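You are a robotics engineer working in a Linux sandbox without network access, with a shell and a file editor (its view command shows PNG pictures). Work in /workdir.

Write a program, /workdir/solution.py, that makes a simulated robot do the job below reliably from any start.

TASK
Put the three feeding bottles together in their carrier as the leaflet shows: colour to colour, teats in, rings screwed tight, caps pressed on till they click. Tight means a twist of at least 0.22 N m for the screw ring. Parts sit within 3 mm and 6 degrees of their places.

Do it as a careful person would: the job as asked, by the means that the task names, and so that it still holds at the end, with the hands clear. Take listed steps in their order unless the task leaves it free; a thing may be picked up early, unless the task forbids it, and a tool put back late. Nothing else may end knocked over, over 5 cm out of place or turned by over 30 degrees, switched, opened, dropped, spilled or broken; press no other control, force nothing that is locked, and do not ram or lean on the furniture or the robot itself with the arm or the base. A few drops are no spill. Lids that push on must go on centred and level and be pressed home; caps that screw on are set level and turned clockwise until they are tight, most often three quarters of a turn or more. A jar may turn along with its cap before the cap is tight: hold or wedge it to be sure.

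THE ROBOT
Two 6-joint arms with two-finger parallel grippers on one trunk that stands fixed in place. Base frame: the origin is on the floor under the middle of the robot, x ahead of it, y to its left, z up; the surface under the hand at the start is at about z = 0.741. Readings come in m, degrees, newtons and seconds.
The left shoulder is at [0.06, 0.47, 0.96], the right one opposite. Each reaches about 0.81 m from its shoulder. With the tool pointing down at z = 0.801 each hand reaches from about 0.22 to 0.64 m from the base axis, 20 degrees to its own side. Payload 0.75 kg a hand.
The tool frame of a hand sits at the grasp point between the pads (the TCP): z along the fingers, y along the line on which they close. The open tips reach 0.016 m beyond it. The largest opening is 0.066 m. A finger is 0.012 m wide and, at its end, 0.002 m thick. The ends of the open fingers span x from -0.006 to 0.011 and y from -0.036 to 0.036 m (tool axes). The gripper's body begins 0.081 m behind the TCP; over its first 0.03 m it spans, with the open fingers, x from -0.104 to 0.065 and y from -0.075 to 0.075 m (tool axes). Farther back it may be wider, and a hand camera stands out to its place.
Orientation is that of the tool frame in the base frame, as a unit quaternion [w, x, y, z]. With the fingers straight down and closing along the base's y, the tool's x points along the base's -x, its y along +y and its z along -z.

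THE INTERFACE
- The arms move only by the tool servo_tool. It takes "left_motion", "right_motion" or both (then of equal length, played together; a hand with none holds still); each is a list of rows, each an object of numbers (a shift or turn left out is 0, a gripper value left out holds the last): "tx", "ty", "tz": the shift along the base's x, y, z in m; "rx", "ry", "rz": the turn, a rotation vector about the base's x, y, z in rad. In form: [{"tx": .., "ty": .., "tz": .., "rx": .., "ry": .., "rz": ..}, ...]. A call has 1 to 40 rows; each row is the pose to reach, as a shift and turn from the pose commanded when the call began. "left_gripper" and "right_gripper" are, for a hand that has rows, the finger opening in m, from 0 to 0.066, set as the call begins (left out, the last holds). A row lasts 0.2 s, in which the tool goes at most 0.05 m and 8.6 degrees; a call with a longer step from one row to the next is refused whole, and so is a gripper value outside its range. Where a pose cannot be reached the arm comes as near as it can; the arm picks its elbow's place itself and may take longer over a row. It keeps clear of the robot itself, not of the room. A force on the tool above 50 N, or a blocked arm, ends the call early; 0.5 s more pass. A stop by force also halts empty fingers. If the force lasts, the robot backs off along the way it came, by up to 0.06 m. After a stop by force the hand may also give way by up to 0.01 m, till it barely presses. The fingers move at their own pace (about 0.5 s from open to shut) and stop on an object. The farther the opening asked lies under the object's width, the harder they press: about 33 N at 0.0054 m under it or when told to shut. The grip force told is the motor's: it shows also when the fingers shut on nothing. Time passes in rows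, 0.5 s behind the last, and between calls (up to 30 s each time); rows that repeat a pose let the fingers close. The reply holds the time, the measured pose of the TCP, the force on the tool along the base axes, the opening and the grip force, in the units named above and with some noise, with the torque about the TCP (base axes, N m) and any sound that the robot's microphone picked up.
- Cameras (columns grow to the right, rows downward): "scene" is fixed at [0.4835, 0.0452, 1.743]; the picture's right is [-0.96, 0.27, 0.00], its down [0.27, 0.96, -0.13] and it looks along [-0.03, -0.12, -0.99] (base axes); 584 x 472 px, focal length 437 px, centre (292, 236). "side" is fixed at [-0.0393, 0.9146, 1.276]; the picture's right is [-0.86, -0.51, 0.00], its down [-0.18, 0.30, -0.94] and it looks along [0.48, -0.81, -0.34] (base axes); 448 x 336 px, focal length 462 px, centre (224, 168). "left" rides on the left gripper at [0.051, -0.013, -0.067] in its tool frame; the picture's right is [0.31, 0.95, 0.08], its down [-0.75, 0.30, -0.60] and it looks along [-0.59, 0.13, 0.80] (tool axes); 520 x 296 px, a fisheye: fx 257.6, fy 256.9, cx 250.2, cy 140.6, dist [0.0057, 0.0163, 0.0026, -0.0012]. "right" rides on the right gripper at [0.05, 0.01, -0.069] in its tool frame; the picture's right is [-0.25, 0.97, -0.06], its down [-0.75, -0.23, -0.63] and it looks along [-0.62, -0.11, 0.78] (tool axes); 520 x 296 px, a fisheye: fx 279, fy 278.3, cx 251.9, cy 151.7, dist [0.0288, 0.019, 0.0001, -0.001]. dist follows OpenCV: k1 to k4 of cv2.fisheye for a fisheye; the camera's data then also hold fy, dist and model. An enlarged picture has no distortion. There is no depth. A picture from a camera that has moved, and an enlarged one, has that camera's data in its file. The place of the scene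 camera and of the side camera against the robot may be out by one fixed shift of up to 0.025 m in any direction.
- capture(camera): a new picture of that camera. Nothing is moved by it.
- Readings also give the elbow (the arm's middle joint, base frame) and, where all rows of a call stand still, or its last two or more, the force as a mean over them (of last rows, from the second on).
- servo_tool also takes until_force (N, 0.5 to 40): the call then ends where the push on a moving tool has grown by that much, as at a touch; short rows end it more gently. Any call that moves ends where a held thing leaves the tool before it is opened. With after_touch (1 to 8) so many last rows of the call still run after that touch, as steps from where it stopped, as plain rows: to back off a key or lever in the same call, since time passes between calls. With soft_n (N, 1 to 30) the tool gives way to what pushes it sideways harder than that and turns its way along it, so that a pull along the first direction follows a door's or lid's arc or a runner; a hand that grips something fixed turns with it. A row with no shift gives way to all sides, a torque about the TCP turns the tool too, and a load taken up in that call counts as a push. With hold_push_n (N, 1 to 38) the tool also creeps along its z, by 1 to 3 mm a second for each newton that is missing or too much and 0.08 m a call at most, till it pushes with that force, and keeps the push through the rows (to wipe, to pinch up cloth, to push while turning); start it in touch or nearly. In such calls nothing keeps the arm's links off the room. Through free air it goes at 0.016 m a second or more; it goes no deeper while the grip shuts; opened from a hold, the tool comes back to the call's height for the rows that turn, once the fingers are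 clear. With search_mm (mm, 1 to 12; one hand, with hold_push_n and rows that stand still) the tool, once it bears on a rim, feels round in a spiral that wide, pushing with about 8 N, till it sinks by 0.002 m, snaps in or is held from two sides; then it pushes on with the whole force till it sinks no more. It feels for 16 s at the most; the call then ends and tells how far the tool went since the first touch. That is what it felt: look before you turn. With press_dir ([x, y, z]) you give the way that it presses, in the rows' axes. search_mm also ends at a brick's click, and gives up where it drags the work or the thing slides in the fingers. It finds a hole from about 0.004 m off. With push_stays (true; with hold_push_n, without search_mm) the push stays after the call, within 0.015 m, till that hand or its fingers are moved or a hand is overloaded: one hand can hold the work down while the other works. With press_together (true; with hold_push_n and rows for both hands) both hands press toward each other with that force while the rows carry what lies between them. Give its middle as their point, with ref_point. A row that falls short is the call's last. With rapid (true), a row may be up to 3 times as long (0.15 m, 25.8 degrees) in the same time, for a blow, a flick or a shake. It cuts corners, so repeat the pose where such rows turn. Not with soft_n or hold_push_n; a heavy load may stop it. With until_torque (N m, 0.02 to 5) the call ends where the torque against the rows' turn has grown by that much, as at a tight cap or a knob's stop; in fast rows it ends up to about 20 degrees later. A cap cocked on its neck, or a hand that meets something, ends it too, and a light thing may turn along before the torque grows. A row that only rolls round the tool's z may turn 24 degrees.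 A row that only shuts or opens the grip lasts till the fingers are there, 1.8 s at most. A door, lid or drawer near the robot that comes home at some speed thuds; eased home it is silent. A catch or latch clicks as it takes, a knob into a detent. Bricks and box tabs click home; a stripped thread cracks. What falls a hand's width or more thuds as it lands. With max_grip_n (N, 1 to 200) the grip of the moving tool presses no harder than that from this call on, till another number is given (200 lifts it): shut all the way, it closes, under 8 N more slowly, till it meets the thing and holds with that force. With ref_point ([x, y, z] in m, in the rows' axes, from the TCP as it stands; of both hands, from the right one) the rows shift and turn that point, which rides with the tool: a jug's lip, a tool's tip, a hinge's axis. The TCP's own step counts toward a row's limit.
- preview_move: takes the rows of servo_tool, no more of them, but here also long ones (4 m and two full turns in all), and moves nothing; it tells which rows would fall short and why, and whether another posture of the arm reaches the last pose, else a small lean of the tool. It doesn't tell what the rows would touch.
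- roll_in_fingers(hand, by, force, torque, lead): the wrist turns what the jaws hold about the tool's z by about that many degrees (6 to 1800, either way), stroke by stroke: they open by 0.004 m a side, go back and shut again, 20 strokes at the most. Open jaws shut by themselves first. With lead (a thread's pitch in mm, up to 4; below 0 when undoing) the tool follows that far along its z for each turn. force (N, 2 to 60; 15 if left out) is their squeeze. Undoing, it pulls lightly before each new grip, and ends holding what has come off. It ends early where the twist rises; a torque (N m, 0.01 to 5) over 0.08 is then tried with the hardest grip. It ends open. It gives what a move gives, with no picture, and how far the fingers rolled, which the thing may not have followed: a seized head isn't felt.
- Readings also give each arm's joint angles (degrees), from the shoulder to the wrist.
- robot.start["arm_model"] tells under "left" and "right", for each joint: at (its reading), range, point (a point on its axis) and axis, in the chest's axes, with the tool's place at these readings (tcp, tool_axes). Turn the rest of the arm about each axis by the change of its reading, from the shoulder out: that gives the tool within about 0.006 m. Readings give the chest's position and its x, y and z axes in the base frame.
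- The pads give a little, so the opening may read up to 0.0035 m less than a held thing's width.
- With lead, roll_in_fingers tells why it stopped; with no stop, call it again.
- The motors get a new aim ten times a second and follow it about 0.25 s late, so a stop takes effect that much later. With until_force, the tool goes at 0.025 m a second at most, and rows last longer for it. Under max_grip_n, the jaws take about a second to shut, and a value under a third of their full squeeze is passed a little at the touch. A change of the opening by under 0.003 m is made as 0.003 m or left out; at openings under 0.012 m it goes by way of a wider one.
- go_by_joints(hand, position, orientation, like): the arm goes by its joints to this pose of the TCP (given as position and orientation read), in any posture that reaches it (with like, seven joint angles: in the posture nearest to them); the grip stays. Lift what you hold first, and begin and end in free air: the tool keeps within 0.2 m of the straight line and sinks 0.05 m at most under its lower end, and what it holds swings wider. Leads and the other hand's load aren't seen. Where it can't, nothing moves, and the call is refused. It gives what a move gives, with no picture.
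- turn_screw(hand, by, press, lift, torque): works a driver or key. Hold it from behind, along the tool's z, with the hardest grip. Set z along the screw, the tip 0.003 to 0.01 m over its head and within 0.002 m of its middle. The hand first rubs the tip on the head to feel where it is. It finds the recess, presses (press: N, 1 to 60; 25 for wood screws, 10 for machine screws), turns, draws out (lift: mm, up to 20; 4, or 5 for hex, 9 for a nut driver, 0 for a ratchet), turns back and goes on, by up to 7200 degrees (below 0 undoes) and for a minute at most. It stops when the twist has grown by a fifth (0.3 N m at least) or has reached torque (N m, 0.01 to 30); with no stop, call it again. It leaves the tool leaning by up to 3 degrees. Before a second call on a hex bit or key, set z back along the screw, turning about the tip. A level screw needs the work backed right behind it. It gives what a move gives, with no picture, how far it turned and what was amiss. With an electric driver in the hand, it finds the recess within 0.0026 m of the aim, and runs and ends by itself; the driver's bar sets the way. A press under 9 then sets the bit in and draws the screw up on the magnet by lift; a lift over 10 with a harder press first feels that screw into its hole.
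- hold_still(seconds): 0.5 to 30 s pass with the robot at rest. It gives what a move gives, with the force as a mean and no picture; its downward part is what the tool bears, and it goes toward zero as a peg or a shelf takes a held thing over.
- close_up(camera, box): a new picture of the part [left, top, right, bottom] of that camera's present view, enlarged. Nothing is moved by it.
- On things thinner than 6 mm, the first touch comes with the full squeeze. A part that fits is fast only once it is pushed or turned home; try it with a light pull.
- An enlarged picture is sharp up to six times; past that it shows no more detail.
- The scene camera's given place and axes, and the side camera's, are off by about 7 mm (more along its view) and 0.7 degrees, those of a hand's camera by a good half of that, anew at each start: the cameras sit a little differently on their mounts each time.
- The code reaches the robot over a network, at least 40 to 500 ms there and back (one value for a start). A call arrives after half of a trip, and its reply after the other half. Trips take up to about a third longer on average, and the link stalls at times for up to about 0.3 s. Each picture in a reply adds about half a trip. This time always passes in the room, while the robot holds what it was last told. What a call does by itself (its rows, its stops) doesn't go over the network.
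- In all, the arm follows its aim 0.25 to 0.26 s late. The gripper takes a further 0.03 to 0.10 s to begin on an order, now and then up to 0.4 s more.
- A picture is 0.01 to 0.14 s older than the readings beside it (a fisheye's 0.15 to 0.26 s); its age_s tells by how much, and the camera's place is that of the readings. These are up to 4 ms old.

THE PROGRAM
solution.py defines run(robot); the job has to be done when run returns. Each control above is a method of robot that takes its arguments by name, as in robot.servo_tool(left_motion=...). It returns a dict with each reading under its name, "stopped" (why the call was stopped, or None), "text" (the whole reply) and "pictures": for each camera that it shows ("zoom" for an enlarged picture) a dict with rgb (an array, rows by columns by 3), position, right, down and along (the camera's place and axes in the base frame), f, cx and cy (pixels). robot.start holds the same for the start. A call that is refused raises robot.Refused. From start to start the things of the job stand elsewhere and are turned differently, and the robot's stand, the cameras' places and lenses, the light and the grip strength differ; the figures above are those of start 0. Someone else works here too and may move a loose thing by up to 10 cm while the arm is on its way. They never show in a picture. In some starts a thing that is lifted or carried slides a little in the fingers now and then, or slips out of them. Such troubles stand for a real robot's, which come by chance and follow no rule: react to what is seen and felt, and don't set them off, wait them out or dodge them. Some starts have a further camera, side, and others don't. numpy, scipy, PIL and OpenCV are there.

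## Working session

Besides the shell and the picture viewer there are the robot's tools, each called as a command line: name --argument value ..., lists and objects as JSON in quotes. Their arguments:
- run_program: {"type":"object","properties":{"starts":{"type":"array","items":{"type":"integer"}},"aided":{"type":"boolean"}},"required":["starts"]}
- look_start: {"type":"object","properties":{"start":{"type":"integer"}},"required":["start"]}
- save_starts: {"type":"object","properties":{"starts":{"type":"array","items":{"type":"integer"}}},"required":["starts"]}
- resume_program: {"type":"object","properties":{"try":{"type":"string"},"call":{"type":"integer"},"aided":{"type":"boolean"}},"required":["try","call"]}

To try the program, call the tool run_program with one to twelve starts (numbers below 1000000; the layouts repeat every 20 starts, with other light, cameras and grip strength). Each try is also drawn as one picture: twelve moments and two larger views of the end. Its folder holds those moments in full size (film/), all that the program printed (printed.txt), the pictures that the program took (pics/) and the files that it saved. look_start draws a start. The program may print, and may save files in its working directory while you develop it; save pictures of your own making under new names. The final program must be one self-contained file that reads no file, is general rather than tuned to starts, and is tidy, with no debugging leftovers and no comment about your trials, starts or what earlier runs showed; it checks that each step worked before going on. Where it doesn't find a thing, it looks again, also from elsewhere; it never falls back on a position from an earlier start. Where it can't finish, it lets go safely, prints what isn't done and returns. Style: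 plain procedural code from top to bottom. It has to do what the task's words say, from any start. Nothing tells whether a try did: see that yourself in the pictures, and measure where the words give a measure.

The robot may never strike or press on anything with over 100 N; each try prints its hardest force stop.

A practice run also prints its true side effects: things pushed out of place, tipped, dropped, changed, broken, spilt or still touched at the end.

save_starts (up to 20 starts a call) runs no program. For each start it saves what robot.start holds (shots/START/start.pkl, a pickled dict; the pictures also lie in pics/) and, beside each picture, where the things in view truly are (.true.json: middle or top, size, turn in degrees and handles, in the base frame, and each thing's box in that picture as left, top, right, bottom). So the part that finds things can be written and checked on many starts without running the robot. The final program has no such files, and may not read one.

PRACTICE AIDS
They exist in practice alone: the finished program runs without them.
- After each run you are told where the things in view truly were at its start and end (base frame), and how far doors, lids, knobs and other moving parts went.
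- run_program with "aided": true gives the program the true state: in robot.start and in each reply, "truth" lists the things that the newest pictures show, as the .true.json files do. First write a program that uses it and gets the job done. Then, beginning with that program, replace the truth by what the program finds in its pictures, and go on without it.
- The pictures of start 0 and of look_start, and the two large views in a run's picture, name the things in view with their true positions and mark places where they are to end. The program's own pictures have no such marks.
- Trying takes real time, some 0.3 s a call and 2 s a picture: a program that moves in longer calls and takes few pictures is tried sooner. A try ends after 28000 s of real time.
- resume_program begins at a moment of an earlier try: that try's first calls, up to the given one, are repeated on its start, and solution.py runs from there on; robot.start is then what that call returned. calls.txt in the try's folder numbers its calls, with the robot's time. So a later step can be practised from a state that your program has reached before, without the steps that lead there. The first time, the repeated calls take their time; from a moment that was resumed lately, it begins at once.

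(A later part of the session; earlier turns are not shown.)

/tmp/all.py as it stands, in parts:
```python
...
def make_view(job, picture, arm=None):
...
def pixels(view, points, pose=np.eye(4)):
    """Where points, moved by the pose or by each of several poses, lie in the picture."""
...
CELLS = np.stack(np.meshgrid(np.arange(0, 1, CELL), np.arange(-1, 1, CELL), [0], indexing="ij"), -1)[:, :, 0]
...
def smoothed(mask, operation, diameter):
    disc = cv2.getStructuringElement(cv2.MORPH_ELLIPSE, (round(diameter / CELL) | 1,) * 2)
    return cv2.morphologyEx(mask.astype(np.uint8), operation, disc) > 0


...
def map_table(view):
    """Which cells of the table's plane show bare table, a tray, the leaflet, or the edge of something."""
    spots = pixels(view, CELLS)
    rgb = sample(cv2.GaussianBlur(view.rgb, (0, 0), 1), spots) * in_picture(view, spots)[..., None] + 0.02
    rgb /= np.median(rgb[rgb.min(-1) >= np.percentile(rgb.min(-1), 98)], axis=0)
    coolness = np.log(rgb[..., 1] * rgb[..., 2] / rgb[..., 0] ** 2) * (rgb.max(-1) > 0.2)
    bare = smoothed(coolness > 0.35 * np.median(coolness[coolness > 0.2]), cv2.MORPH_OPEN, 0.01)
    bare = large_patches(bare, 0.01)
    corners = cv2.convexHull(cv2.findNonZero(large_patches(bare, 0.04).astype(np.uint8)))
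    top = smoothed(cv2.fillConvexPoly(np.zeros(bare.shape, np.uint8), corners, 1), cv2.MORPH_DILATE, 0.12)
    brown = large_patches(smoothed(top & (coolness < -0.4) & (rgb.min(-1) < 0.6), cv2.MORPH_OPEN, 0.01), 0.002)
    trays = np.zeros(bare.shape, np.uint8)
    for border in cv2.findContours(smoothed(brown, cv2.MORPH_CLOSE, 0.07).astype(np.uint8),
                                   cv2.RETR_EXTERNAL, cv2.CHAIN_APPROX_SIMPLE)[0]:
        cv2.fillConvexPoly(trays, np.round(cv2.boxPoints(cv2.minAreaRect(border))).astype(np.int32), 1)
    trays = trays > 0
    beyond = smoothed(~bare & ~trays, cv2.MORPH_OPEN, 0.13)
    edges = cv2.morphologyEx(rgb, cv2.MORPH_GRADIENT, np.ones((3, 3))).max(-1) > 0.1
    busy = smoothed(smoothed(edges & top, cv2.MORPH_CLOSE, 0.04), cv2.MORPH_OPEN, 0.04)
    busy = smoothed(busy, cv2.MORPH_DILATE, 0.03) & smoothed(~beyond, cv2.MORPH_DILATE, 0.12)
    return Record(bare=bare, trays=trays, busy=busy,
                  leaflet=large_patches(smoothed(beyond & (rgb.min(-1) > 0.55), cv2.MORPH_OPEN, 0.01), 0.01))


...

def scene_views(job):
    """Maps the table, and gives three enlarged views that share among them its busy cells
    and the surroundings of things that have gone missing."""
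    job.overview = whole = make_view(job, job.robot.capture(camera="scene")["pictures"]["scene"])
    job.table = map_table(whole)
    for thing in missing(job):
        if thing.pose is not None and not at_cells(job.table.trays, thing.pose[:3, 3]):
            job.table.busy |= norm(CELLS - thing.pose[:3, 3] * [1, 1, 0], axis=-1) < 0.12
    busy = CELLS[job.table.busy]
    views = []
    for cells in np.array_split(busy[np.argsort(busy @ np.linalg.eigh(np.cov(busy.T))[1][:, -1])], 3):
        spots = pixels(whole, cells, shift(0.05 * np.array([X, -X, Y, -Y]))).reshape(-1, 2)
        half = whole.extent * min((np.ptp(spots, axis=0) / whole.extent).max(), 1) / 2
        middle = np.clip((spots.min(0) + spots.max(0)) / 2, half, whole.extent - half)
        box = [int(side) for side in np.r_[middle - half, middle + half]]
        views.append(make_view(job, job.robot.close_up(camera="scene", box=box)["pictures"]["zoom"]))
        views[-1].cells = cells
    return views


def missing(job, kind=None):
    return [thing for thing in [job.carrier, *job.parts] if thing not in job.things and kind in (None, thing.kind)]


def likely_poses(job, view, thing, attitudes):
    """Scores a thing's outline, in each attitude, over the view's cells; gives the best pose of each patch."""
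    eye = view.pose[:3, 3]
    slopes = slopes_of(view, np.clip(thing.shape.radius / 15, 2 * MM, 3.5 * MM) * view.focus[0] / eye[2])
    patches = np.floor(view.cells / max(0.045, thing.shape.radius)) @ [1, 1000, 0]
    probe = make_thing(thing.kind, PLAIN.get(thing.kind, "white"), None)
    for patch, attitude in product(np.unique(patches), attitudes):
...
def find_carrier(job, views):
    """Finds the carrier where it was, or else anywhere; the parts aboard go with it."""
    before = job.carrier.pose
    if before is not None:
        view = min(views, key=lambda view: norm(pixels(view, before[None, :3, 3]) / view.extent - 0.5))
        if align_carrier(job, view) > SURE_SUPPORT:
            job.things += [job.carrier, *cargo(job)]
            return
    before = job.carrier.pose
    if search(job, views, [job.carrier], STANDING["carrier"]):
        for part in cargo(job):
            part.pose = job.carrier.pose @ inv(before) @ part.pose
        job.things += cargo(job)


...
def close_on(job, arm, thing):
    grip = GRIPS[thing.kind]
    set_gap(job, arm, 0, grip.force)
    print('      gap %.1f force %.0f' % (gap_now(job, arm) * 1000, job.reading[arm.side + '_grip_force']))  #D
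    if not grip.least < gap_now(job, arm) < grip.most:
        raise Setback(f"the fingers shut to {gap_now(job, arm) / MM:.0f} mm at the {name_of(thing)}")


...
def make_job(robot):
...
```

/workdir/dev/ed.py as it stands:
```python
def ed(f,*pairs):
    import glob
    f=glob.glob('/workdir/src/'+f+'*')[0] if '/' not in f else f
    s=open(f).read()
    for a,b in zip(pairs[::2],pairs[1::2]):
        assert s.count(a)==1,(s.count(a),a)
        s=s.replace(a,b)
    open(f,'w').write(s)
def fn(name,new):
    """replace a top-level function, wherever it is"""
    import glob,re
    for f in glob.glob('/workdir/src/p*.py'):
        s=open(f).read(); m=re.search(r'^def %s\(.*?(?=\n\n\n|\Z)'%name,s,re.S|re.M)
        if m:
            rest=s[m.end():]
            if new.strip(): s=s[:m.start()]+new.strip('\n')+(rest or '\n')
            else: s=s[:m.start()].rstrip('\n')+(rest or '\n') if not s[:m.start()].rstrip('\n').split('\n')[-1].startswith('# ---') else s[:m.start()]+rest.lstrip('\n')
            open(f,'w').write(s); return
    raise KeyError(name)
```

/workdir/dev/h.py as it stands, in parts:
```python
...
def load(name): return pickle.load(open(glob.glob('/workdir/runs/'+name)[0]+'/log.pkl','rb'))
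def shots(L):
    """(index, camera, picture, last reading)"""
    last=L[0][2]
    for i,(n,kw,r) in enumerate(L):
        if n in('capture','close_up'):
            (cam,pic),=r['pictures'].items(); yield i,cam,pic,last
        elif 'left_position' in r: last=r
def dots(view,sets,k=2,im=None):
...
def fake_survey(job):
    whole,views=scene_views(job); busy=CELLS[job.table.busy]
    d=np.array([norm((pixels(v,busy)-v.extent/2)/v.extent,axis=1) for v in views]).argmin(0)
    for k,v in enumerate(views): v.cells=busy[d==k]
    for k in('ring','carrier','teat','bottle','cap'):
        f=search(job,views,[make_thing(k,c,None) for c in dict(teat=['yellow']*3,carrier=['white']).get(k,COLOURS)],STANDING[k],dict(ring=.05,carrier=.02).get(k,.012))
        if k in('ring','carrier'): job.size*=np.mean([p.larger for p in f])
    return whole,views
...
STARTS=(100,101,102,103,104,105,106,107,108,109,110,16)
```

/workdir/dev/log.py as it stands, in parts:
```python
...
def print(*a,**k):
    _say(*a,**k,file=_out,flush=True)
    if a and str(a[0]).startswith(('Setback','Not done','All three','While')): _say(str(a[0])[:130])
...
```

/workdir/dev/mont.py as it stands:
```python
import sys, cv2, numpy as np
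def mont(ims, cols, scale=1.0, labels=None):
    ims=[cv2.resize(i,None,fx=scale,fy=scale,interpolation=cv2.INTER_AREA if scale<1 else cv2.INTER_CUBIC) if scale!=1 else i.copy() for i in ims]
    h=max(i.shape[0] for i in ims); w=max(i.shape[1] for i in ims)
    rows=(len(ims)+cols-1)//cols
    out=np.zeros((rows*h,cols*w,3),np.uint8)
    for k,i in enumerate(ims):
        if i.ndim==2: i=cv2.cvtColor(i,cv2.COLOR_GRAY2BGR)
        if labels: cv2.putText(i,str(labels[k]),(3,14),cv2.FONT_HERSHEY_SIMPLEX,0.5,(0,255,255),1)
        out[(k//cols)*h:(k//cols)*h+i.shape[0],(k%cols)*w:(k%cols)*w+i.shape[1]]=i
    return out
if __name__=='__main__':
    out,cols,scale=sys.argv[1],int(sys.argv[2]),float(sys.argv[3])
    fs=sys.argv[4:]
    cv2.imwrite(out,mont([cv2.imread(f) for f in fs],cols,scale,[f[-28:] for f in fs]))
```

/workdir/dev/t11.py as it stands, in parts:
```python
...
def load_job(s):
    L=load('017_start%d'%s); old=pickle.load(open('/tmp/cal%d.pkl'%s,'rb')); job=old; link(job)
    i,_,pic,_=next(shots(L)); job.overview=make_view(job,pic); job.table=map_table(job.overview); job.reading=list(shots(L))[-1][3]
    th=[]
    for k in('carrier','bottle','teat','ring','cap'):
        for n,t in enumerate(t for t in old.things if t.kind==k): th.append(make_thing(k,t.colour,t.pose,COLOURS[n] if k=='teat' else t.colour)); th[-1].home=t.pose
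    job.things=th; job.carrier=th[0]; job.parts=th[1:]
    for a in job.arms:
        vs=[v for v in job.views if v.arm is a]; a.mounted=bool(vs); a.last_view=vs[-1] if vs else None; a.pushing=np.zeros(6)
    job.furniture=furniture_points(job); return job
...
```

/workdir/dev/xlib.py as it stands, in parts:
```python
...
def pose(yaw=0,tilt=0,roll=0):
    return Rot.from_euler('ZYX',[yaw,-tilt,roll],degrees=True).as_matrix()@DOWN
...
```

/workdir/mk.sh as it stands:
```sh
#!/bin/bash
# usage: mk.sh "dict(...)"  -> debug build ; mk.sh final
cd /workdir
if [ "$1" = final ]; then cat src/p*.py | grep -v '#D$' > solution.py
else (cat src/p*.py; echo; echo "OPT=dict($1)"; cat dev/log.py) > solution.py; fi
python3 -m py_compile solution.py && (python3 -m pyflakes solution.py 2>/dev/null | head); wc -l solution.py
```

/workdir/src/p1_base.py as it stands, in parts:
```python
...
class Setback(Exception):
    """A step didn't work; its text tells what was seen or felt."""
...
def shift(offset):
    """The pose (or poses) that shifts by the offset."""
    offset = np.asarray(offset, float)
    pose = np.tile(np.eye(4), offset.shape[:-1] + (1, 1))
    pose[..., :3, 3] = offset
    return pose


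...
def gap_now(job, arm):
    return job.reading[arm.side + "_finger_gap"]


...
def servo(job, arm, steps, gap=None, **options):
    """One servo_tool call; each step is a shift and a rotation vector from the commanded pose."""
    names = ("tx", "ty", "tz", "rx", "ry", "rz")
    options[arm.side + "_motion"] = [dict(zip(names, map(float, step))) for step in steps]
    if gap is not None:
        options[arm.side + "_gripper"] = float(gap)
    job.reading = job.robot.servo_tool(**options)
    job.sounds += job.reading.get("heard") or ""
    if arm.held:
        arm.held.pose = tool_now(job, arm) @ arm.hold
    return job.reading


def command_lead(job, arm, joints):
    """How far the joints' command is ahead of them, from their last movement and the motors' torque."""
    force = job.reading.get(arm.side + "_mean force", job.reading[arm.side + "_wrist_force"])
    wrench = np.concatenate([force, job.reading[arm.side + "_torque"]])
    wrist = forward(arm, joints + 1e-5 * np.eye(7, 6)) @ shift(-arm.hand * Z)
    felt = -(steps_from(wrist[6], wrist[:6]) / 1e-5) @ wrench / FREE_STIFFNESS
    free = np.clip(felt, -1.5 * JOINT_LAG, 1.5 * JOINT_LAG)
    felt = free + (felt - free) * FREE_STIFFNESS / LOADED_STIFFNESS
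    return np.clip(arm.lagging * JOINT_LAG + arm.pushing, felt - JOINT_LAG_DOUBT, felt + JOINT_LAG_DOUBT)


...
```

View /workdir/v/a.png

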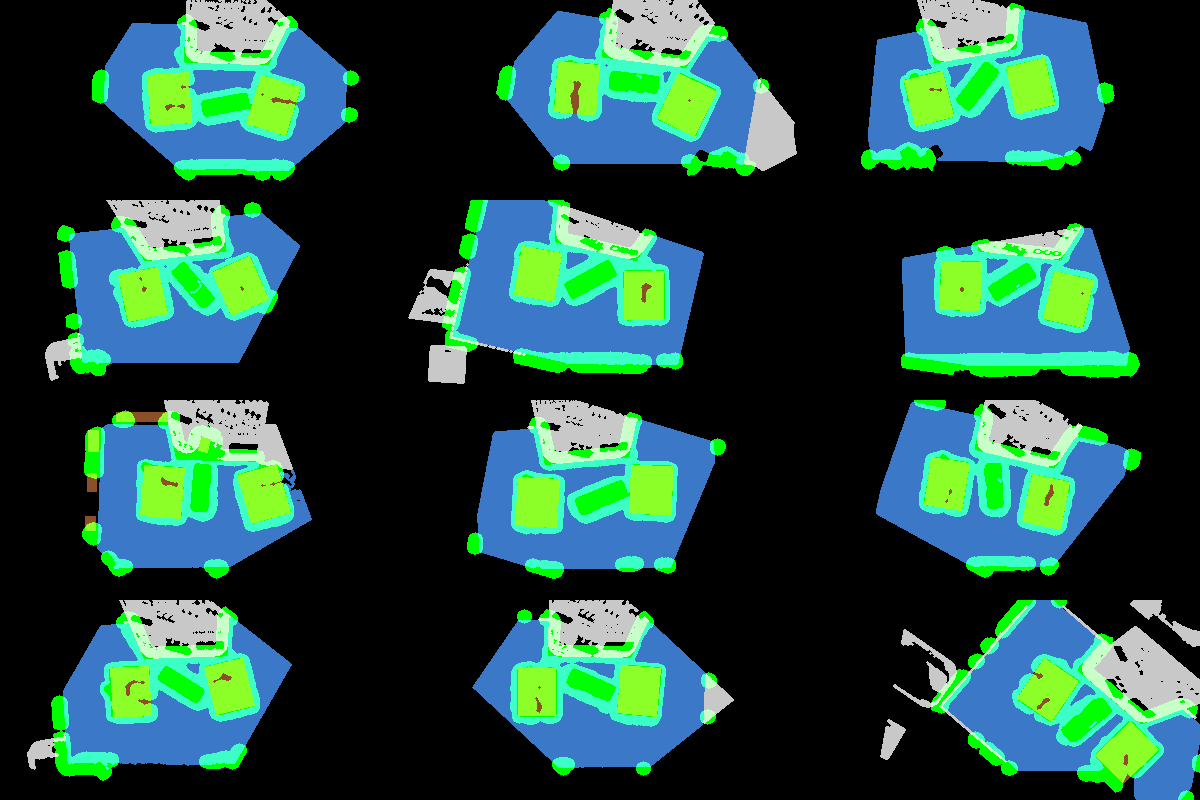

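```bash
cd /workdir; python3 - <<'E'
import sys; sys.path.insert(0,'dev')
from ed import *
ed('p4','''    busy = smoothed(busy, cv2.MORPH_DILATE, 0.03) & smoothed(~beyond, cv2.MORPH_DILATE, 0.12)
    return Record(bare=bare, trays=trays, busy=busy,
''','''    inner = smoothed((busy | trays) & ~smoothed(beyond, cv2.MORPH_DILATE, 0.06), cv2.MORPH_OPEN, 0.05)
    busy = smoothed(busy, cv2.MORPH_DILATE, 0.03) & smoothed(~beyond, cv2.MORPH_DILATE, 0.12)
    return Record(bare=bare, trays=trays, busy=busy, inner=inner,
''','''    """Which cells of the table's plane show bare table, a tray, the leaflet, or the edge of something."""''',
'''    """Which cells of the table's plane show bare table, a tray, the leaflet, or the edges of something (busy;
    inner where that is well away from the table's border)."""''')
fn('scene_views','''
def scene_views(job):
    """Maps the table, and gives three enlarged views that share among them its busy cells
    and the surroundings of things that have gone missing."""
    job.overview = whole = make_view(job, job.robot.capture(camera="scene")["pictures"]["scene"])
    job.table = map_table(whole)
    around = np.zeros_like(job.table.busy)
    for thing in missing(job):
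        if thing.pose is not None:
            around |= (norm(CELLS - thing.pose[:3, 3] * [1, 1, 0], axis=-1) < 0.16) & ~job.table.leaflet
    inner = CELLS[job.table.inner | around]
    if len(inner) < 30:
        raise Setback("the scene camera shows nothing on the table")
    views = []
    for cells in np.array_split(inner[np.argsort(inner @ np.linalg.eigh(np.cov(inner.T))[1][:, -1])], 3):
        spots = pixels(whole, cells, shift(0.06 * np.array([X, -X, Y, -Y]))).reshape(-1, 2)
        half = whole.extent * min((np.ptp(spots, axis=0) / whole.extent).max(), 1) / 2
        middle = np.clip((spots.min(0) + spots.max(0)) / 2, half, whole.extent - half)
        box = [int(side) for side in np.r_[middle - half, middle + half]]
        views.append(make_view(job, job.robot.close_up(camera="scene", box=box)["pictures"]["zoom"]))
    cells = CELLS[job.table.busy | around]
    margins = np.array([off_centre(view, cells) for view in views])
    for view, margin in zip(views, margins):
        view.cells = cells[margin <= np.minimum(margins.min(0), 0.5)]
    return views


def off_centre(view, points):
    return abs(pixels(view, points) / view.extent - 0.5).max(-1)
''')
ed('p7','key=lambda view: norm(pixels(view, before[None, :3, 3]) / view.extent - 0.5))','key=lambda view: off_centre(view, before[None, :3, 3]))')
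from h import *
ims=[]
for s in STARTS:
    L=load('017_start%d'%s); i,_,pic,_=next(shots(L)); im=pic['rgb'][...,::-1].copy()
    def cu(camera,box): cv2.rectangle(im,box[:2],box[2:],(0,255,255),2); return {'pictures':{'zoom':pic}}
    job=make_job(Record(start=L[0][2],capture=lambda camera:{'pictures':{'scene':pic}},close_up=cu)); scene_views(job); ims.append(im)
cv2.imwrite('v/a.png',mont(ims,4,.55))
E
./mk.sh "setbacks=1"
```

```text
1584 solution.py
```

View /workdir/v/a.png

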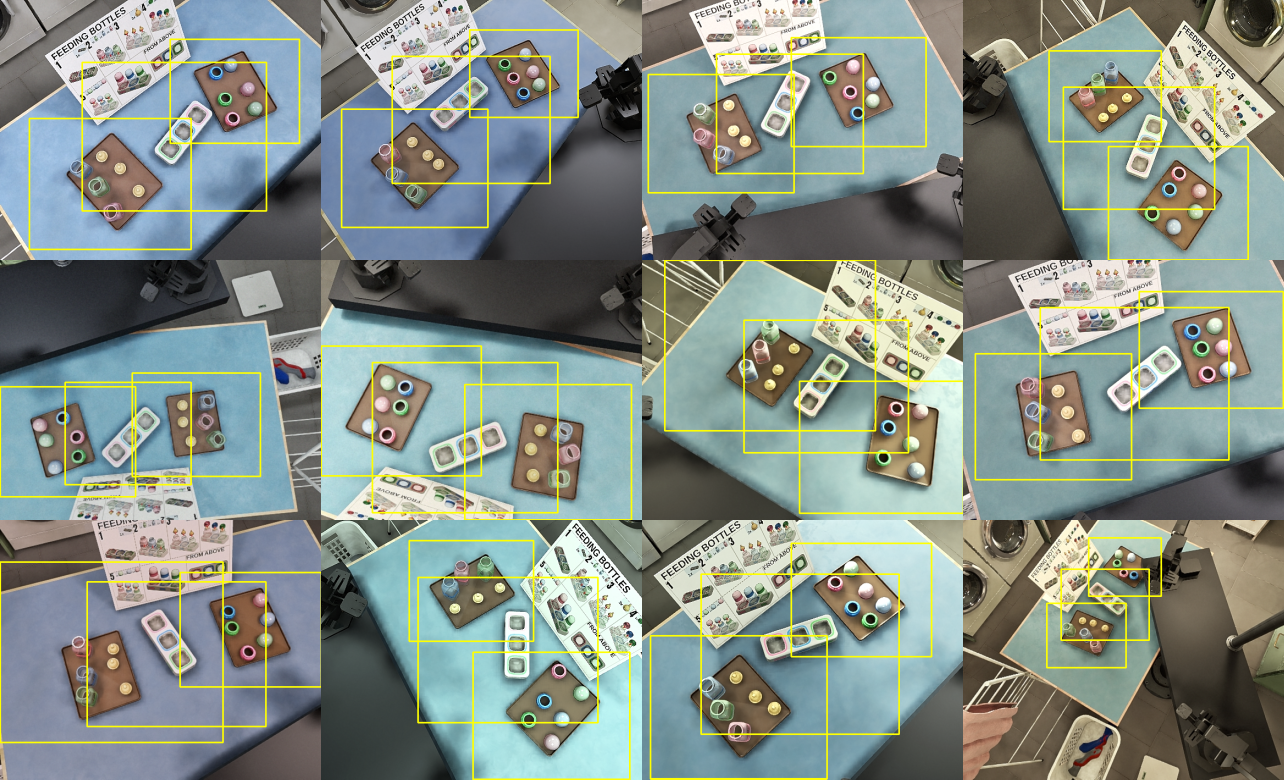

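run_program --starts '[100]' --aided true

```text
start 100: the program ran to its end; ended at 150 s after 57 calls; force stops 1, the hardest at 50 N; side effects: none; picture: runs/020_start100/film.png
truly, at the start (base frame, m): bottle carrier middle [0.491, -0.104, 0.758], turned 100.0 degrees; feeding bottle middle [0.442, 0.231, 0.791], turned -113.0 degrees; bottle teat middle [0.444, 0.133, 0.765], turned -44.0 degrees; feeding bottle middle [0.611, 0.226, 0.791], turned 16.0 degrees; bottle teat middle [0.539, 0.132, 0.765], turned -121.0 degrees; feeding bottle middle [0.531, 0.218, 0.791], turned -9.0 degrees; bottle teat middle [0.61, 0.152, 0.765], turned 26.0 degrees; screw ring middle [0.416, -0.263, 0.755], turned 132.0 degrees; teat cap middle [0.459, -0.381, 0.763], turned 7.0 degrees; screw ring middle [0.577, -0.342, 0.755], turned -103.0 degrees; teat cap middle [0.565, -0.402, 0.763], turned 146.0 degrees; screw ring middle [0.485, -0.295, 0.755], turned 117.0 degrees; teat cap middle [0.391, -0.347, 0.763], turned 66.0 degrees; ring drying tray middle [0.488, -0.348, 0.747], turned -107.0 degrees; bottle drying tray middle [0.524, 0.169, 0.747], turned -87.0 degrees; leaflet middle [0.794, -0.117, 0.874], turned -92.0 degrees
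truly, at the end (base frame, m): bottle carrier middle [0.468, -0.113, 0.758], turned 102.0 degrees; feeding bottle middle [0.442, 0.231, 0.791], turned -113.0 degrees; bottle teat middle [0.444, 0.133, 0.765], turned -44.0 degrees; feeding bottle middle [0.611, 0.226, 0.791], turned 16.0 degrees; bottle teat middle [0.539, 0.132, 0.765], turned -121.0 degrees; feeding bottle middle [0.531, 0.218, 0.791], turned -9.0 degrees; bottle teat middle [0.61, 0.152, 0.765], turned 26.0 degrees; screw ring middle [0.412, -0.272, 0.755], turned 135.0 degrees; teat cap middle [0.458, -0.388, 0.763], turned 9.0 degrees; screw ring middle [0.575, -0.345, 0.755], turned -101.0 degrees; teat cap middle [0.564, -0.406, 0.763], turned 149.0 degrees; screw ring middle [0.481, -0.301, 0.755], turned 119.0 degrees; teat cap middle [0.389, -0.357, 0.763], turned 68.0 degrees; ring drying tray middle [0.485, -0.356, 0.747], turned -105.0 degrees
Setback: the right arm was stopped: stopped in row 5 (right hand): the force on the tool passed its limit at 50 N (the readings ar
Not done: pink bottle, blue bottle, green bottle, pink teat, blue teat, green teat, pink ring, blue ring, green ring, pink cap, bl
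cpu 16 s, calls 58
```

```bash
cd /workdir; head -120 runs/020_start100/out.txt
```

```text
   ring 0.93#0 0.93#1 0.91#2 next 0.00   carrier 0.93#0 next 0.00    #6 fit carrier sup 0.93 share 1.00 d[-0.  0.  0.  0.  0.  0.] 
   ring 0.93#0 0.91#1 0.90#2 next 0.00   teat 0.95#1 0.95#2 0.95#0 next 0.00   bottle 0.80#11 0.76#15 0.74#0 next 0.42   cap 0.73#1 0.70#3 0.66#0 next 0.30 missing []
<0.95>[6/7 23][6/6 3][6/6 0][10/11 1][9/10 0][6/5 1][9/11 1][8/9 1]<0.84>[6/6 11][4/4 1][6/6 1][7/8 1][7/7 0][7/7 0][6/8 1][7/7 0]
size 0.9526 [ 0.7 -0.2  0.  -2.6  0.9 -1.6 -0.8  0.  -0.2] [-0.1  0.3 -0.3 -0.3  1.4 -3.1 -1.5 -1.3  0.1]
map residual 0.7
==== pink bottle call 39 t 112
CARRIER to [0.3 0. ]
   grasp right cost 0.03 tilt 8 strain 0.00 crowd 0.00 [ 40.  47.  73.   9.  55. -62.]
    #41 fit carrier sup 0.89 share 0.82 d[-0.1 -0.1  0.   0.   0.   0.1] E[-0.5 -0.6  0.1] tilt 0/0 yaw 1
      [43]  off[-0.8  0.  -0.4 -0.2  0.3 -0.1] F[-6. -6.  2.] T0.04 g45.0
      gap 15.6 force 32
    #46 fit held carrier sup 0.90 share 0.37 d[-0.2  0.8  0.1 -0.3 -1.1 -0.3] E[-0.3  0.2  0. ] tilt 3/3 yaw 0
   place cost 0.01 [ 69.  39.  88.   6.  46. -36.]
      travel lack 0.018
      [47] stopped: stopped in row 5 (right hand): the force on the tool passed its limit at 50 N (the readings are from after the stop); the commanded pose is now the me; heard: None
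Setback: the right arm was stopped: stopped in row 5 (right hand): the force on the tool passed its limit at 50 N (the readings are from after the stop); the commanded pose is now the measured one
     at call 47
    #48 fit held carrier sup 0.89 share 0.38 d[ 0.2  0.1  0.9  2.6 -2.3  0.5] E[-0.5 -0.6  0.6] tilt 2/2 yaw -0
   place cost 4.00 [ 40.  45.  76.   7.  57. -61.]
      travel lack 0.015
      [50]  off[ 1.4 -8.  -2.1 -0.6  0.4  0.3] F[ 6.  2. -2.] T0.15 g15.6
      [51]  off[-6.3  6.8  0.   0.1  0.  -0.5] F[-5. -6. -6.] T0.07 g15.6
      [52]  off[-6.4  6.9 -3.1 -0.1  0.8  0.1] F[-12.  -7.   7.] T-0.16 g15.6
      [53]  off[-5.8  6.   2.2  0.3  0.2  1. ] F[-10.  -2.  12.] T-0.15 g15.8
Not done: pink bottle, blue bottle, green bottle, pink teat, blue teat, green teat, pink ring, blue ring, green ring, pink cap, blue cap, green cap
```

```bash
cd /workdir; cat > dev/rows.py <<'E'
from h import *
L=load(sys.argv[1]); base=int(sys.argv[4]) if len(sys.argv)>4 else 0
for i in range(int(sys.argv[2]),min(int(sys.argv[3]),len(L)+base)):
    n,k,r=L[i-base]
    if n!='servo_tool': continue
    side='left' if 'left_motion' in k else 'right'; M=np.array([list(x.values()) for x in k[side+'_motion']])*np.repeat([1000,57.3],3)
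    print(i,side[0],len(M),'last',M[-1].round(),'maxz %.0f'%M[:,2].max(),'pos',(np.array(r[side+'_position'])*1000).round(1),'F',r[side+'_wrist_force'],'T',r[side+'_torque'],'gap',r[side+'_finger_gap'],r[side+'_grip_force'])
E
python3 dev/rows.py 020_start100 42 50; python3 dev/mont.py v/a.png 2 1 runs/020_start100/f04[68].jpg
```

```text
42 r 10 last [-15.  57. -32.   0.   1.   0.] maxz -0 pos [ 456.4 -108.8  793.2] F [-5.7, -4.2, 0.8] T [-0.02, -0.04, 0.01] gap 0.045 0.0
43 r 6 last [  1.   2. -17.   0.  -0.   0.] maxz -3 pos [ 455.5 -107.4  775.2] F [-5.8, -5.9, 2.5] T [-0.14, 0.12, 0.04] gap 0.045 0.1
44 r 1 last [0. 0. 0. 0. 0. 0.] maxz 0 pos [ 456.3 -106.7  775.1] F [-5.8, -3.9, 1.9] T [-0.05, -0.1, -0.01] gap 0.0156 31.6
45 r 6 last [ 2.  1. 45.  1. -1. -0.] maxz 45 pos [ 448.8 -113.1  779.5] F [7.5, 5.9, -15.7] T [0.19, 0.05, -0.05] gap 0.0156 30.7
47 r 15 last [-234.  111.   -3.   -0.    0.    5.] maxz 18 pos [ 429.7 -116.1  778.1] F [-13.5, -9.1, 5.4] T [0.0, -0.34, -0.29] gap 0.0162 31.3
49 r 7 last [10. -8. 27.  0. -2.  2.] maxz 47 pos [ 443.3 -129.6  783.5] F [5.1, 4.5, -11.0] T [0.0, 0.32, 0.01] gap 0.0156 31.3
```

View /workdir/v/a.png

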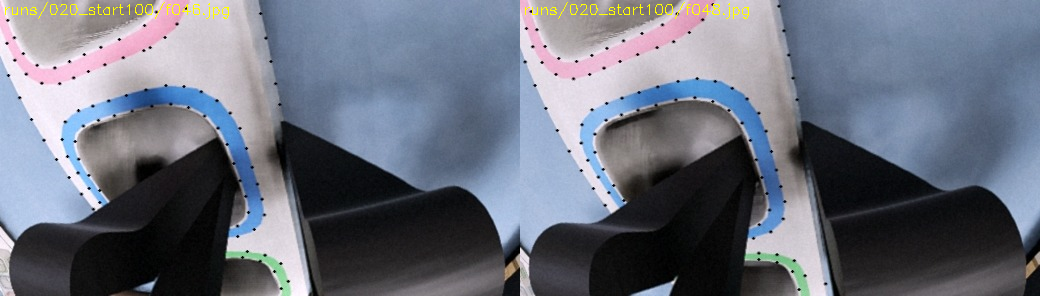

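```bash
cd /workdir; python3 dev/rows.py 010_start0 1 16; grep -n "carrier" runs/010_start0/printed.txt | head -5 | cut -c1-200; python3 dev/rows.py 020_start100 50 57
```

```text
1 r 1 last [0. 0. 0. 0. 0. 0.] maxz 0 pos [ 428.  -283.3  985.2] F [-3.0, -0.5, -1.4] T [0.05, -0.12, 0.01] gap 0.066 0.0
3 r 1 last [0. 0. 0. 0. 0. 0.] maxz 0 pos [ 428.  -283.3  985.2] F [-1.6, -1.6, -0.8] T [0.03, -0.12, -0.03] gap 0.066 0.0
5 r 1 last [-0. -0. -0. -0.  0. -0.] maxz -0 pos [ 428.  -283.3  985.2] F [-1.6, -0.5, -0.4] T [0.04, -0.09, 0.02] gap 0.066 0.0
7 r 1 last [-0. -0. -0. -0.  0.  0.] maxz -0 pos [ 428.  -283.3  985.2] F [-1.9, -0.7, -1.4] T [0.03, -0.11, 0.0] gap 0.066 0.2
9 r 1 last [-0. -0. -0. -0.  0. -0.] maxz -0 pos [ 428.  -283.3  985.2] F [-2.3, -1.1, -0.6] T [0.07, -0.1, -0.03] gap 0.066 0.0
11 r 1 last [-0. -0. -1. -0.  0.  0.] maxz -1 pos [ 428.  -283.3  985.2] F [-1.7, -1.4, -0.6] T [0.01, -0.1, -0.01] gap 0.066 0.1
13 r 1 last [-0. -0. -1. -0.  0. -0.] maxz -1 pos [ 428.  -283.3  985.2] F [0.6, 0.3, 0.8] T [-0.06, 0.05, 0.02] gap 0.066 0.1
15 r 1 last [-0. -0. -1. -0.  0.  0.] maxz -1 pos [ 428.2 -283.2  984.8] F [3.3, 1.7, 2.4] T [-0.06, 0.15, -0.01] gap 0.066 0.0
50 r 5 last [-10.   6. -13.   0.   0.  -1.] maxz -12 pos [ 441.9 -129.7  779.5] F [6.0, 2.5, -2.0] T [-0.13, -0.17, 0.15] gap 0.0156 31.4
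51 r 5 last [ 1. 10.  1.  1. -0. -0.] maxz 2 pos [ 434.1 -114.9  781.7] F [-5.2, -5.7, -5.9] T [-0.14, 0.31, 0.07] gap 0.0156 31.3
52 r 5 last [  3. -14. -18.  -2.   2.   1.] maxz -10 pos [ 434.  -114.8  778.5] F [-11.7, -6.8, 6.7] T [0.11, -0.43, -0.16] gap 0.0156 31.0
53 r 6 last [ 6. -8. -4.  0. -1. -0.] maxz 4 pos [ 434.7 -115.7  775.9] F [-10.0, -2.5, 12.3] T [0.13, -0.24, -0.15] gap 0.0158 31.6
54 r 1 last [0. 0. 0. 0. 0. 0.] maxz 0 pos [ 450.6 -127.6  775.7] F [0.8, 2.0, 3.4] T [-0.07, 0.11, 0.02] gap 0.0448 0.0
55 r 7 last [ 7.  1. 58.  1. -2. -0.] maxz 58 pos [ 451.  -132.8  814.4] F [-0.1, 0.1, -4.5] T [0.14, -0.12, -0.02] gap 0.0449 0.0
56 r 16 last [-300. -199.  154.   -4.    3.  -46.] maxz 154 pos [ 159.9 -327.9  990.4] F [1.3, 1.9, 1.6] T [0.05, 0.07, 0.0] gap 0.0449 0.0
```

```bash
cd /workdir; python3 dev/rows.py 011_start0 1 16; grep -n "carrier" runs/011_start0/printed.txt | head -5 | cut -c1-200; sed -n 1,22p dev/e4.py | cut -c1-200; python3 - <<'E'
import sys; sys.path.insert(0,'dev')
from h import *
L=load('020_start100')
for i in range(43,56): print(i,[(x['centre'],x['tilt'],x['foot_top_z'],x['yaw']) for x in L[i][2]['truth'] if 'carrier' in x['name']])
print(L[47][2]['stopped'])
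E
```

```text
1 l 17 last [-110. -250.   -6.    1.    0.  -14.] maxz -6 pos [ 334.  -118.4  916.7] F [-5.9, 12.5, -1.3] T [-0.14, 0.0, -0.01] gap 0.0073 11.9
2 l 4 last [-3. -1. -1. -2. -0. -0.] maxz 6 pos [ 331.2 -119.9  902.5] F [5.2, -12.5, -0.1] T [0.11, 0.08, 0.01] gap 0.0073 11.2
3 l 4 last [  2.   2. -10.  -0.   0.   0.] maxz -2 pos [ 330.9 -118.6  889.5] F [6.0, -13.6, -1.1] T [0.13, -0.01, 0.02] gap 0.0073 11.1
4 l 3 last [  0.  -7. -21.   1.   0.  -0.] maxz -19 pos [ 332.6 -123.   885.3] F [-5.0, 11.6, -0.8] T [-0.16, 0.0, -0.03] gap 0.0073 11.9
6 l 4 last [ 1. -2. -7. -0. -0. -1.] maxz -1 pos [ 333.7 -125.2  879.7] F [-4.4, 9.7, 1.9] T [0.07, 0.1, 0.06] gap 0.0076 12.6
7 l 1 last [0. 0. 0. 0. 0. 0.] maxz 0 pos [ 334.  -125.4  877.4] F [-4.2, 8.8, 1.3] T [0.13, 0.04, 0.0] gap 0.0297 0.1
8 l 7 last [ 0. -0. 68. -1. -0.  0.] maxz 68 pos [ 334.8 -127.8  934.7] F [-2.7, 6.9, -2.8] T [-0.1, -0.07, -0.02] gap 0.0297 0.1
10 l 19 last [-113.  429.   59.   12.   24.   60.] maxz 59 pos [ 223.3  297.5 1013.8] F [3.0, -4.3, 0.5] T [-0.08, -0.12, 0.02] gap 0.0297 0.0
11 r 10 last [ 117.   84. -102.   -1.    1.  -20.] maxz -8 pos [ 413.9 -262.8  857.3] F [-5.4, -3.4, 0.3] T [-0.03, 0.01, 0.03] gap 0.0657 0.1
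12 r 10 last [ -4.  -2. -58.   0.   0.  -1.] maxz -8 pos [ 414.7 -262.2  803.8] F [1.2, 1.0, 2.8] T [-0.03, 0.13, 0.03] gap 0.0657 0.0
13 r 6 last [  1.   0. -26.   0.  -0.   1.] maxz -4 pos [ 414.4 -261.4  776.2] F [0.2, -0.9, 2.7] T [-0.06, 0.18, 0.02] gap 0.0657 0.1
14 r 4 last [  7.   3. -10.   0.  -1.  -1.] maxz -4 pos [ 415.9 -260.5  763.5] F [-3.5, -1.4, 2.6] T [-0.05, 0.15, -0.01] gap 0.0657 0.1
15 r 1 last [0. 0. 0. 0. 0. 0.] maxz 0 pos [ 416.4 -260.3  763.5] F [-5.6, -2.5, 1.8] T [0.12, -0.1, -0.05] gap 0.0475 32.8
30:      TRUE bottle carrier [0.336, -0.041, 0.758] yaw 90.0 tilt 0 [0.741, 0.775]
def frame(R=np.eye(3),p=(0,0,0)):
    T=np.eye(4); T[:3,:3]=R; T[:3,3]=p; return T
def between(A,B,u):
    w=Rot.from_matrix(B[:3,:3]@A[:3,:3].T).as_rotvec(); return frame(Rot.from_rotvec(w*u).as_matrix()@A[:3,:3],A[:3,3]*(1-u)+B[:3,3]*u)
def F(m,q): p,R,_=fk(m,q); return frame(R,p)
def I(m,T,q): return ik(m,T[:3,3],T[:3,:3],q)
W=np.radians([0.12,0.85,0.45,0.08,0.17,0.15])
ARM={}; REC=[]
def plan(h,B,mode):
    a=ARM[h]; m=a['m']; q=q0=qread(m,S['r'],h); A=a['cmd']; rows=[]
    if mode=='fast': us=np.linspace(0,1,16)[1:]; amp=us*0
    if mode=='A': N=12; amp=2.6*np.linspace(1,0.2,N)*(-1)**np.arange(N); amp[0]/=2
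    if mode=='B': N=10; amp=np.repeat(1.7*np.linspace(1,0.3,N)*(-1)**np.arange(N),2)
    if mode=='C': N=24; amp=2.6*np.linspace(1,0.1,N)*(-1)**np.arange(N); amp[0]/=2
    if mode!='fast': amp=np.r_[amp,0]; us=np.minimum(1,np.arange(1,len(amp)+1)/3)
    for u,x in zip(us,amp):
        q=I(m,between(A,B,u),q); C=F(m,q+x*W*[1,1,-1,1,1,1])
        rows.append(row(C[:3,3]-a['cmd'][:3,3],Rot.from_matrix(C[:3,:3]@a['cmd'][:3,:3].T).as_rotvec()))
    return rows,C,q0,q
def go(Ts,tag):
    P={h:plan(h,T,tag) for h,T in Ts.items()}
    r=call('servo_tool',**{h+'_motion':p[0] for h,p in P.items()})
43 [([0.491, -0.104, 0.758], 0, [0.741, 0.775], 100.0)]
44 [([0.49, -0.105, 0.758], 0, [0.741, 0.775], 100.0)]
45 [([0.482, -0.112, 0.761], 3, [0.74, 0.781], 100.0)]
46 [([0.482, -0.112, 0.761], 3, [0.74, 0.781], 100.0)]
47 [([0.462, -0.116, 0.759], 2, [0.741, 0.777], 98.0)]
48 [([0.463, -0.116, 0.759], 2, [0.741, 0.777], 98.0)]
49 [([0.476, -0.127, 0.762], 4, [0.742, 0.783], 102.0)]
50 [([0.475, -0.128, 0.76], 3, [0.741, 0.778], 102.0)]
51 [([0.467, -0.113, 0.761], 3, [0.741, 0.781], 101.0)]
52 [([0.467, -0.113, 0.759], 2, [0.741, 0.778], 101.0)]
53 [([0.468, -0.113, 0.758], 0, [0.741, 0.775], 102.0)]
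54 [([0.468, -0.113, 0.758], 0, [0.741, 0.775], 102.0)]
55 [([0.468, -0.113, 0.758], 0, [0.741, 0.775], 102.0)]
stopped in row 5 (right hand): the force on the tool passed its limit at 50 N (the readings are from after the stop); the commanded pose is now the measured one
```

```bash
cd /workdir; grep -l "gap 0.0238" runs/*/printed.txt; grep -n -A9 -B2 -m1 "gap 0.0238" $(grep -l "gap 0.0238" runs/*/printed.txt | head -1) | cut -c1-200; python3 - <<'E'
import sys; sys.path.insert(0,'dev')
from h import *
L=load('010_start0'); print([i for i,(n,k,r) in enumerate(L) if abs(r.get('right_finger_gap',0)-.0238)<.001])
E
```

```text
runs/005_start0/printed.txt
runs/006_start0/printed.txt
6-6 right t 10.5 [ 0.4978 -0.1392  0.8051] err [0.3 1.4 0.1] [ 0.  -0.2 -0. ] dq [ 0.14  0.11 -0.24 -0.11 -0.03  0.19] F [-8.2 -5.   0.1] T [0.11, -0.1, -0.03] gap 0.0449 0.0
7-8 right t 13.2 [ 0.4955 -0.1409  0.7694] err [-2.  -0.2 -0.6] [ 0.1 -0.3 -0.1] dq [ 0.13 -0.53  1.2  -0.07 -0.98  0.28] F [2.2 0.9 1.7] T [-0.05, 0.17, -0.03] gap 0.0449 0.1
8:11 jaw t 15.4 [ 0.4949 -0.1387  0.7694] [ 1.  -1.4  7.2] F [1.43 1.4  2.5 ] T [-0.31, -0.14, 0.0] gap 0.0238 33.3
9-      TRUE bottle carrier [0.491, -0.104, 0.758] yaw 100.0 tilt 0 [0.741, 0.775]
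10-12 right t 17.8 [ 0.4699 -0.1458  0.7688] err [ 2.4 -5.1 -1.2] [-0.4 -0.  -0.6] dq [-0.5   0.03  0.21 -0.33 -0.01  0.24] F [ 9.3  6.3 -4. ] T [-0.11, 0.08, -0.04] gap 0.0238 32.8
11-      TRUE bottle carrier [0.466, -0.109, 0.758] yaw 99.0 tilt 0 [0.741, 0.775]
12-14 right t 20.8 [ 0.4645 -0.1367  0.7779] err [-2.9  3.9 -2.1] [-0.4  0.6  0.7] dq [ 0.52  0.71 -0.96  0.05  0.94 -0.19] F [ 1.3  0.9 -6.6] T [-0.1, -0.08, 0.03] gap 0.0238 33.1
13-      TRUE bottle carrier [0.46, -0.1, 0.767] yaw 100.0 tilt 0 [0.749, 0.785]
14-15 right t 23.2 [ 0.4669 -0.1423  0.7883] err [-0.5 -1.6 -1.7] [-0.2  0.5 -0.2] dq [-0.17  0.2  -0.04  0.19  0.3  -0.03] F [ 6.7  5.7 -6.2] T [0.03, -0.15, 0.01] gap 0.0238 32.9
15-      TRUE bottle carrier [0.463, -0.106, 0.777] yaw 99.0 tilt 0 [0.759, 0.795]
16-      TRUE bottle carrier [0.463, -0.106, 0.777] yaw 99.0 tilt 0 [0.759, 0.795]
17-17 right t 27.4 [ 0.3803 -0.0895  0.792 ] err [0.3 0.5 2. ] [-1.1 -1.5  0.2] dq [ 0.75 -0.18 -0.06 -2.17  0.14  1.76] F [ 5.1  6.2 -5.7] T [0.01, -0.06, 0.04] gap 0.0238 33.3
[]
```

```bash
cd /workdir; cat > solution.py <<'E'
import numpy as np
def run(robot):
    out=open('out.txt','w')
    for d in [8]*12+[0]+[-8]*5:
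        r=robot.servo_tool(right_motion=[dict(tz=d/1000)]*(1 if d else 10))
        print(d,r['right_position'],r['right_wrist_force'],r['right_torque'],r['right_joint angles'],[(x['centre'],x['tilt'],x['foot_top_z']) for x in r['truth'] if 'carrier' in x['name']],file=out,flush=True)
E
```

```text
(no output)
```

resume_program --try "020_start100" --call 44 --aided true

```text
start 100: the program ran to its end; ended at 148 s after 18 calls; force stops 0; side effects: feed carrier is still touched; picture: runs/021_start100/film.png
truly, at the start (base frame, m): bottle carrier middle [0.491, -0.104, 0.758], turned 100.0 degrees; feeding bottle middle [0.442, 0.231, 0.791], turned -113.0 degrees; bottle teat middle [0.444, 0.133, 0.765], turned -44.0 degrees; feeding bottle middle [0.611, 0.226, 0.791], turned 16.0 degrees; bottle teat middle [0.539, 0.132, 0.765], turned -121.0 degrees; feeding bottle middle [0.531, 0.218, 0.791], turned -9.0 degrees; bottle teat middle [0.61, 0.152, 0.765], turned 26.0 degrees; screw ring middle [0.416, -0.263, 0.755], turned 132.0 degrees; teat cap middle [0.459, -0.381, 0.763], turned 7.0 degrees; screw ring middle [0.577, -0.342, 0.755], turned -103.0 degrees; teat cap middle [0.565, -0.402, 0.763], turned 146.0 degrees; screw ring middle [0.485, -0.295, 0.755], turned 117.0 degrees; teat cap middle [0.391, -0.347, 0.763], turned 66.0 degrees; ring drying tray middle [0.488, -0.348, 0.747], turned -107.0 degrees; bottle drying tray middle [0.524, 0.169, 0.747], turned -87.0 degrees; leaflet middle [0.794, -0.117, 0.874], turned -92.0 degrees
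truly, at the end (base frame, m): bottle carrier middle [0.475, -0.115, 0.758], turned 101.0 degrees; feeding bottle middle [0.442, 0.231, 0.791], turned -113.0 degrees; bottle teat middle [0.444, 0.133, 0.765], turned -44.0 degrees; feeding bottle middle [0.611, 0.226, 0.791], turned 16.0 degrees; bottle teat middle [0.539, 0.132, 0.765], turned -121.0 degrees; feeding bottle middle [0.531, 0.218, 0.791], turned -9.0 degrees; bottle teat middle [0.61, 0.152, 0.765], turned 26.0 degrees; screw ring middle [0.417, -0.263, 0.755], turned 132.0 degrees; teat cap middle [0.459, -0.381, 0.763], turned 7.0 degrees; screw ring middle [0.577, -0.342, 0.755], turned -103.0 degrees; teat cap middle [0.565, -0.402, 0.763], turned 146.0 degrees; screw ring middle [0.485, -0.295, 0.755], turned 117.0 degrees; teat cap middle [0.391, -0.347, 0.763], turned 66.0 degrees; ring drying tray middle [0.488, -0.348, 0.747], turned -107.0 degrees; bottle drying tray middle [0.524, 0.169, 0.747], turned -87.0 degrees; leaflet middle [0.794, -0.117, 0.874], turned -92.0 degrees
```

```bash
cd /workdir; cat runs/021_start100/out.txt
```

```text
8 [0.4563, -0.1068, 0.7751] [0.8, 1.0, -0.1] [0.08, -0.3, 0.0] [39.8, 46.7, 0.0, 73.3, 8.9, 55.2, -62.7] [([0.49, -0.105, 0.758], 0, [0.741, 0.775])]
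8 [0.4543, -0.1083, 0.776] [3.3, 1.8, -5.7] [0.35, -0.2, 0.02] [39.8, 46.7, 0.0, 73.1, 8.8, 56.3, -62.8] [([0.488, -0.106, 0.758], 1, [0.741, 0.776])]
8 [0.452, -0.1098, 0.7769] [2.3, 2.9, -8.2] [0.19, -0.16, 0.03] [39.9, 46.7, 0.0, 72.8, 8.5, 57.4, -62.3] [([0.485, -0.107, 0.759], 1, [0.741, 0.777])]
8 [0.449, -0.1116, 0.7784] [3.7, 3.2, -12.4] [0.16, 0.12, 0.0] [40.0, 46.5, 0.0, 72.8, 8.4, 58.7, -61.7] [([0.482, -0.11, 0.76], 3, [0.741, 0.779])]
8 [0.4467, -0.1135, 0.7798] [2.7, 2.1, -13.4] [0.11, 0.16, -0.05] [40.0, 46.4, 0.0, 72.6, 8.3, 59.8, -61.3] [([0.479, -0.112, 0.761], 4, [0.74, 0.781])]
8 [0.4455, -0.1143, 0.781] [6.4, 5.9, -14.8] [0.18, 0.14, -0.06] [40.0, 46.4, 0.0, 72.4, 8.3, 60.6, -61.1] [([0.478, -0.113, 0.761], 4, [0.74, 0.783])]
8 [0.4444, -0.1153, 0.783] [7.3, 5.6, -18.5] [0.09, 0.1, -0.06] [40.0, 46.4, 0.0, 72.0, 8.1, 61.8, -61.0] [([0.476, -0.114, 0.763], 5, [0.741, 0.786])]
8 [0.4438, -0.1154, 0.7854] [10.7, 8.0, -19.5] [0.1, 0.13, -0.02] [40.0, 46.4, 0.0, 71.5, 8.0, 62.9, -60.8] [([0.476, -0.114, 0.765], 5, [0.742, 0.789])]
8 [0.4431, -0.1163, 0.788] [12.5, 9.5, -20.9] [0.07, 0.13, -0.02] [40.0, 46.4, 0.0, 70.9, 8.0, 64.0, -60.7] [([0.475, -0.115, 0.768], 6, [0.743, 0.792])]
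8 [0.4422, -0.1172, 0.7897] [14.5, 12.1, -21.9] [0.09, 0.13, -0.05] [40.0, 46.4, 0.0, 70.6, 7.9, 65.0, -60.5] [([0.474, -0.116, 0.769], 7, [0.744, 0.795])]
8 [0.4424, -0.1165, 0.794] [16.3, 14.1, -24.1] [0.13, 0.16, -0.03] [40.0, 46.4, 0.0, 69.7, 7.8, 66.3, -60.4] [([0.474, -0.116, 0.773], 7, [0.747, 0.799])]
8 [0.4402, -0.1183, 0.7932] [1.6, 0.5, -6.9] [0.04, 0.04, 0.01] [40.0, 46.4, 0.0, 69.9, 7.8, 66.8, -60.5] [([0.472, -0.118, 0.772], 8, [0.745, 0.799])]
0 [0.4401, -0.1183, 0.7932] [2.0, 0.7, -7.1] [0.09, 0.11, 0.01] [40.0, 46.4, 0.0, 69.9, 7.8, 66.9, -60.5] [([0.472, -0.118, 0.772], 8, [0.745, 0.799])]
-8 [0.4416, -0.1172, 0.7928] [-0.8, 0.6, -4.2] [-0.12, 0.29, 0.02] [40.0, 46.4, 0.0, 69.9, 7.8, 66.3, -60.5] [([0.473, -0.116, 0.772], 7, [0.746, 0.798])]
-8 [0.4421, -0.117, 0.7863] [1.0, 1.1, -4.8] [-0.15, 0.25, 0.01] [40.0, 47.0, 0.0, 70.1, 7.9, 65.3, -60.5] [([0.474, -0.116, 0.766], 7, [0.74, 0.792])]
-8 [0.4436, -0.1176, 0.7832] [0.4, 0.3, 5.9] [-0.29, 0.03, 0.08] [39.8, 47.3, 0.0, 70.1, 7.9, 64.8, -61.2] [([0.475, -0.116, 0.763], 6, [0.74, 0.786])]
-8 [0.4432, -0.1177, 0.7821] [-7.2, -6.2, 15.4] [-0.3, -0.02, 0.08] [39.9, 47.4, 0.0, 70.3, 7.9, 64.5, -61.2] [([0.475, -0.116, 0.763], 5, [0.74, 0.786])]
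-8 [0.4427, -0.1162, 0.7734] [-5.7, -5.9, 13.0] [-0.19, -0.01, 0.09] [40.0, 48.2, 0.0, 70.5, 8.1, 63.3, -61.5] [([0.475, -0.115, 0.758], 0, [0.741, 0.775])]
```

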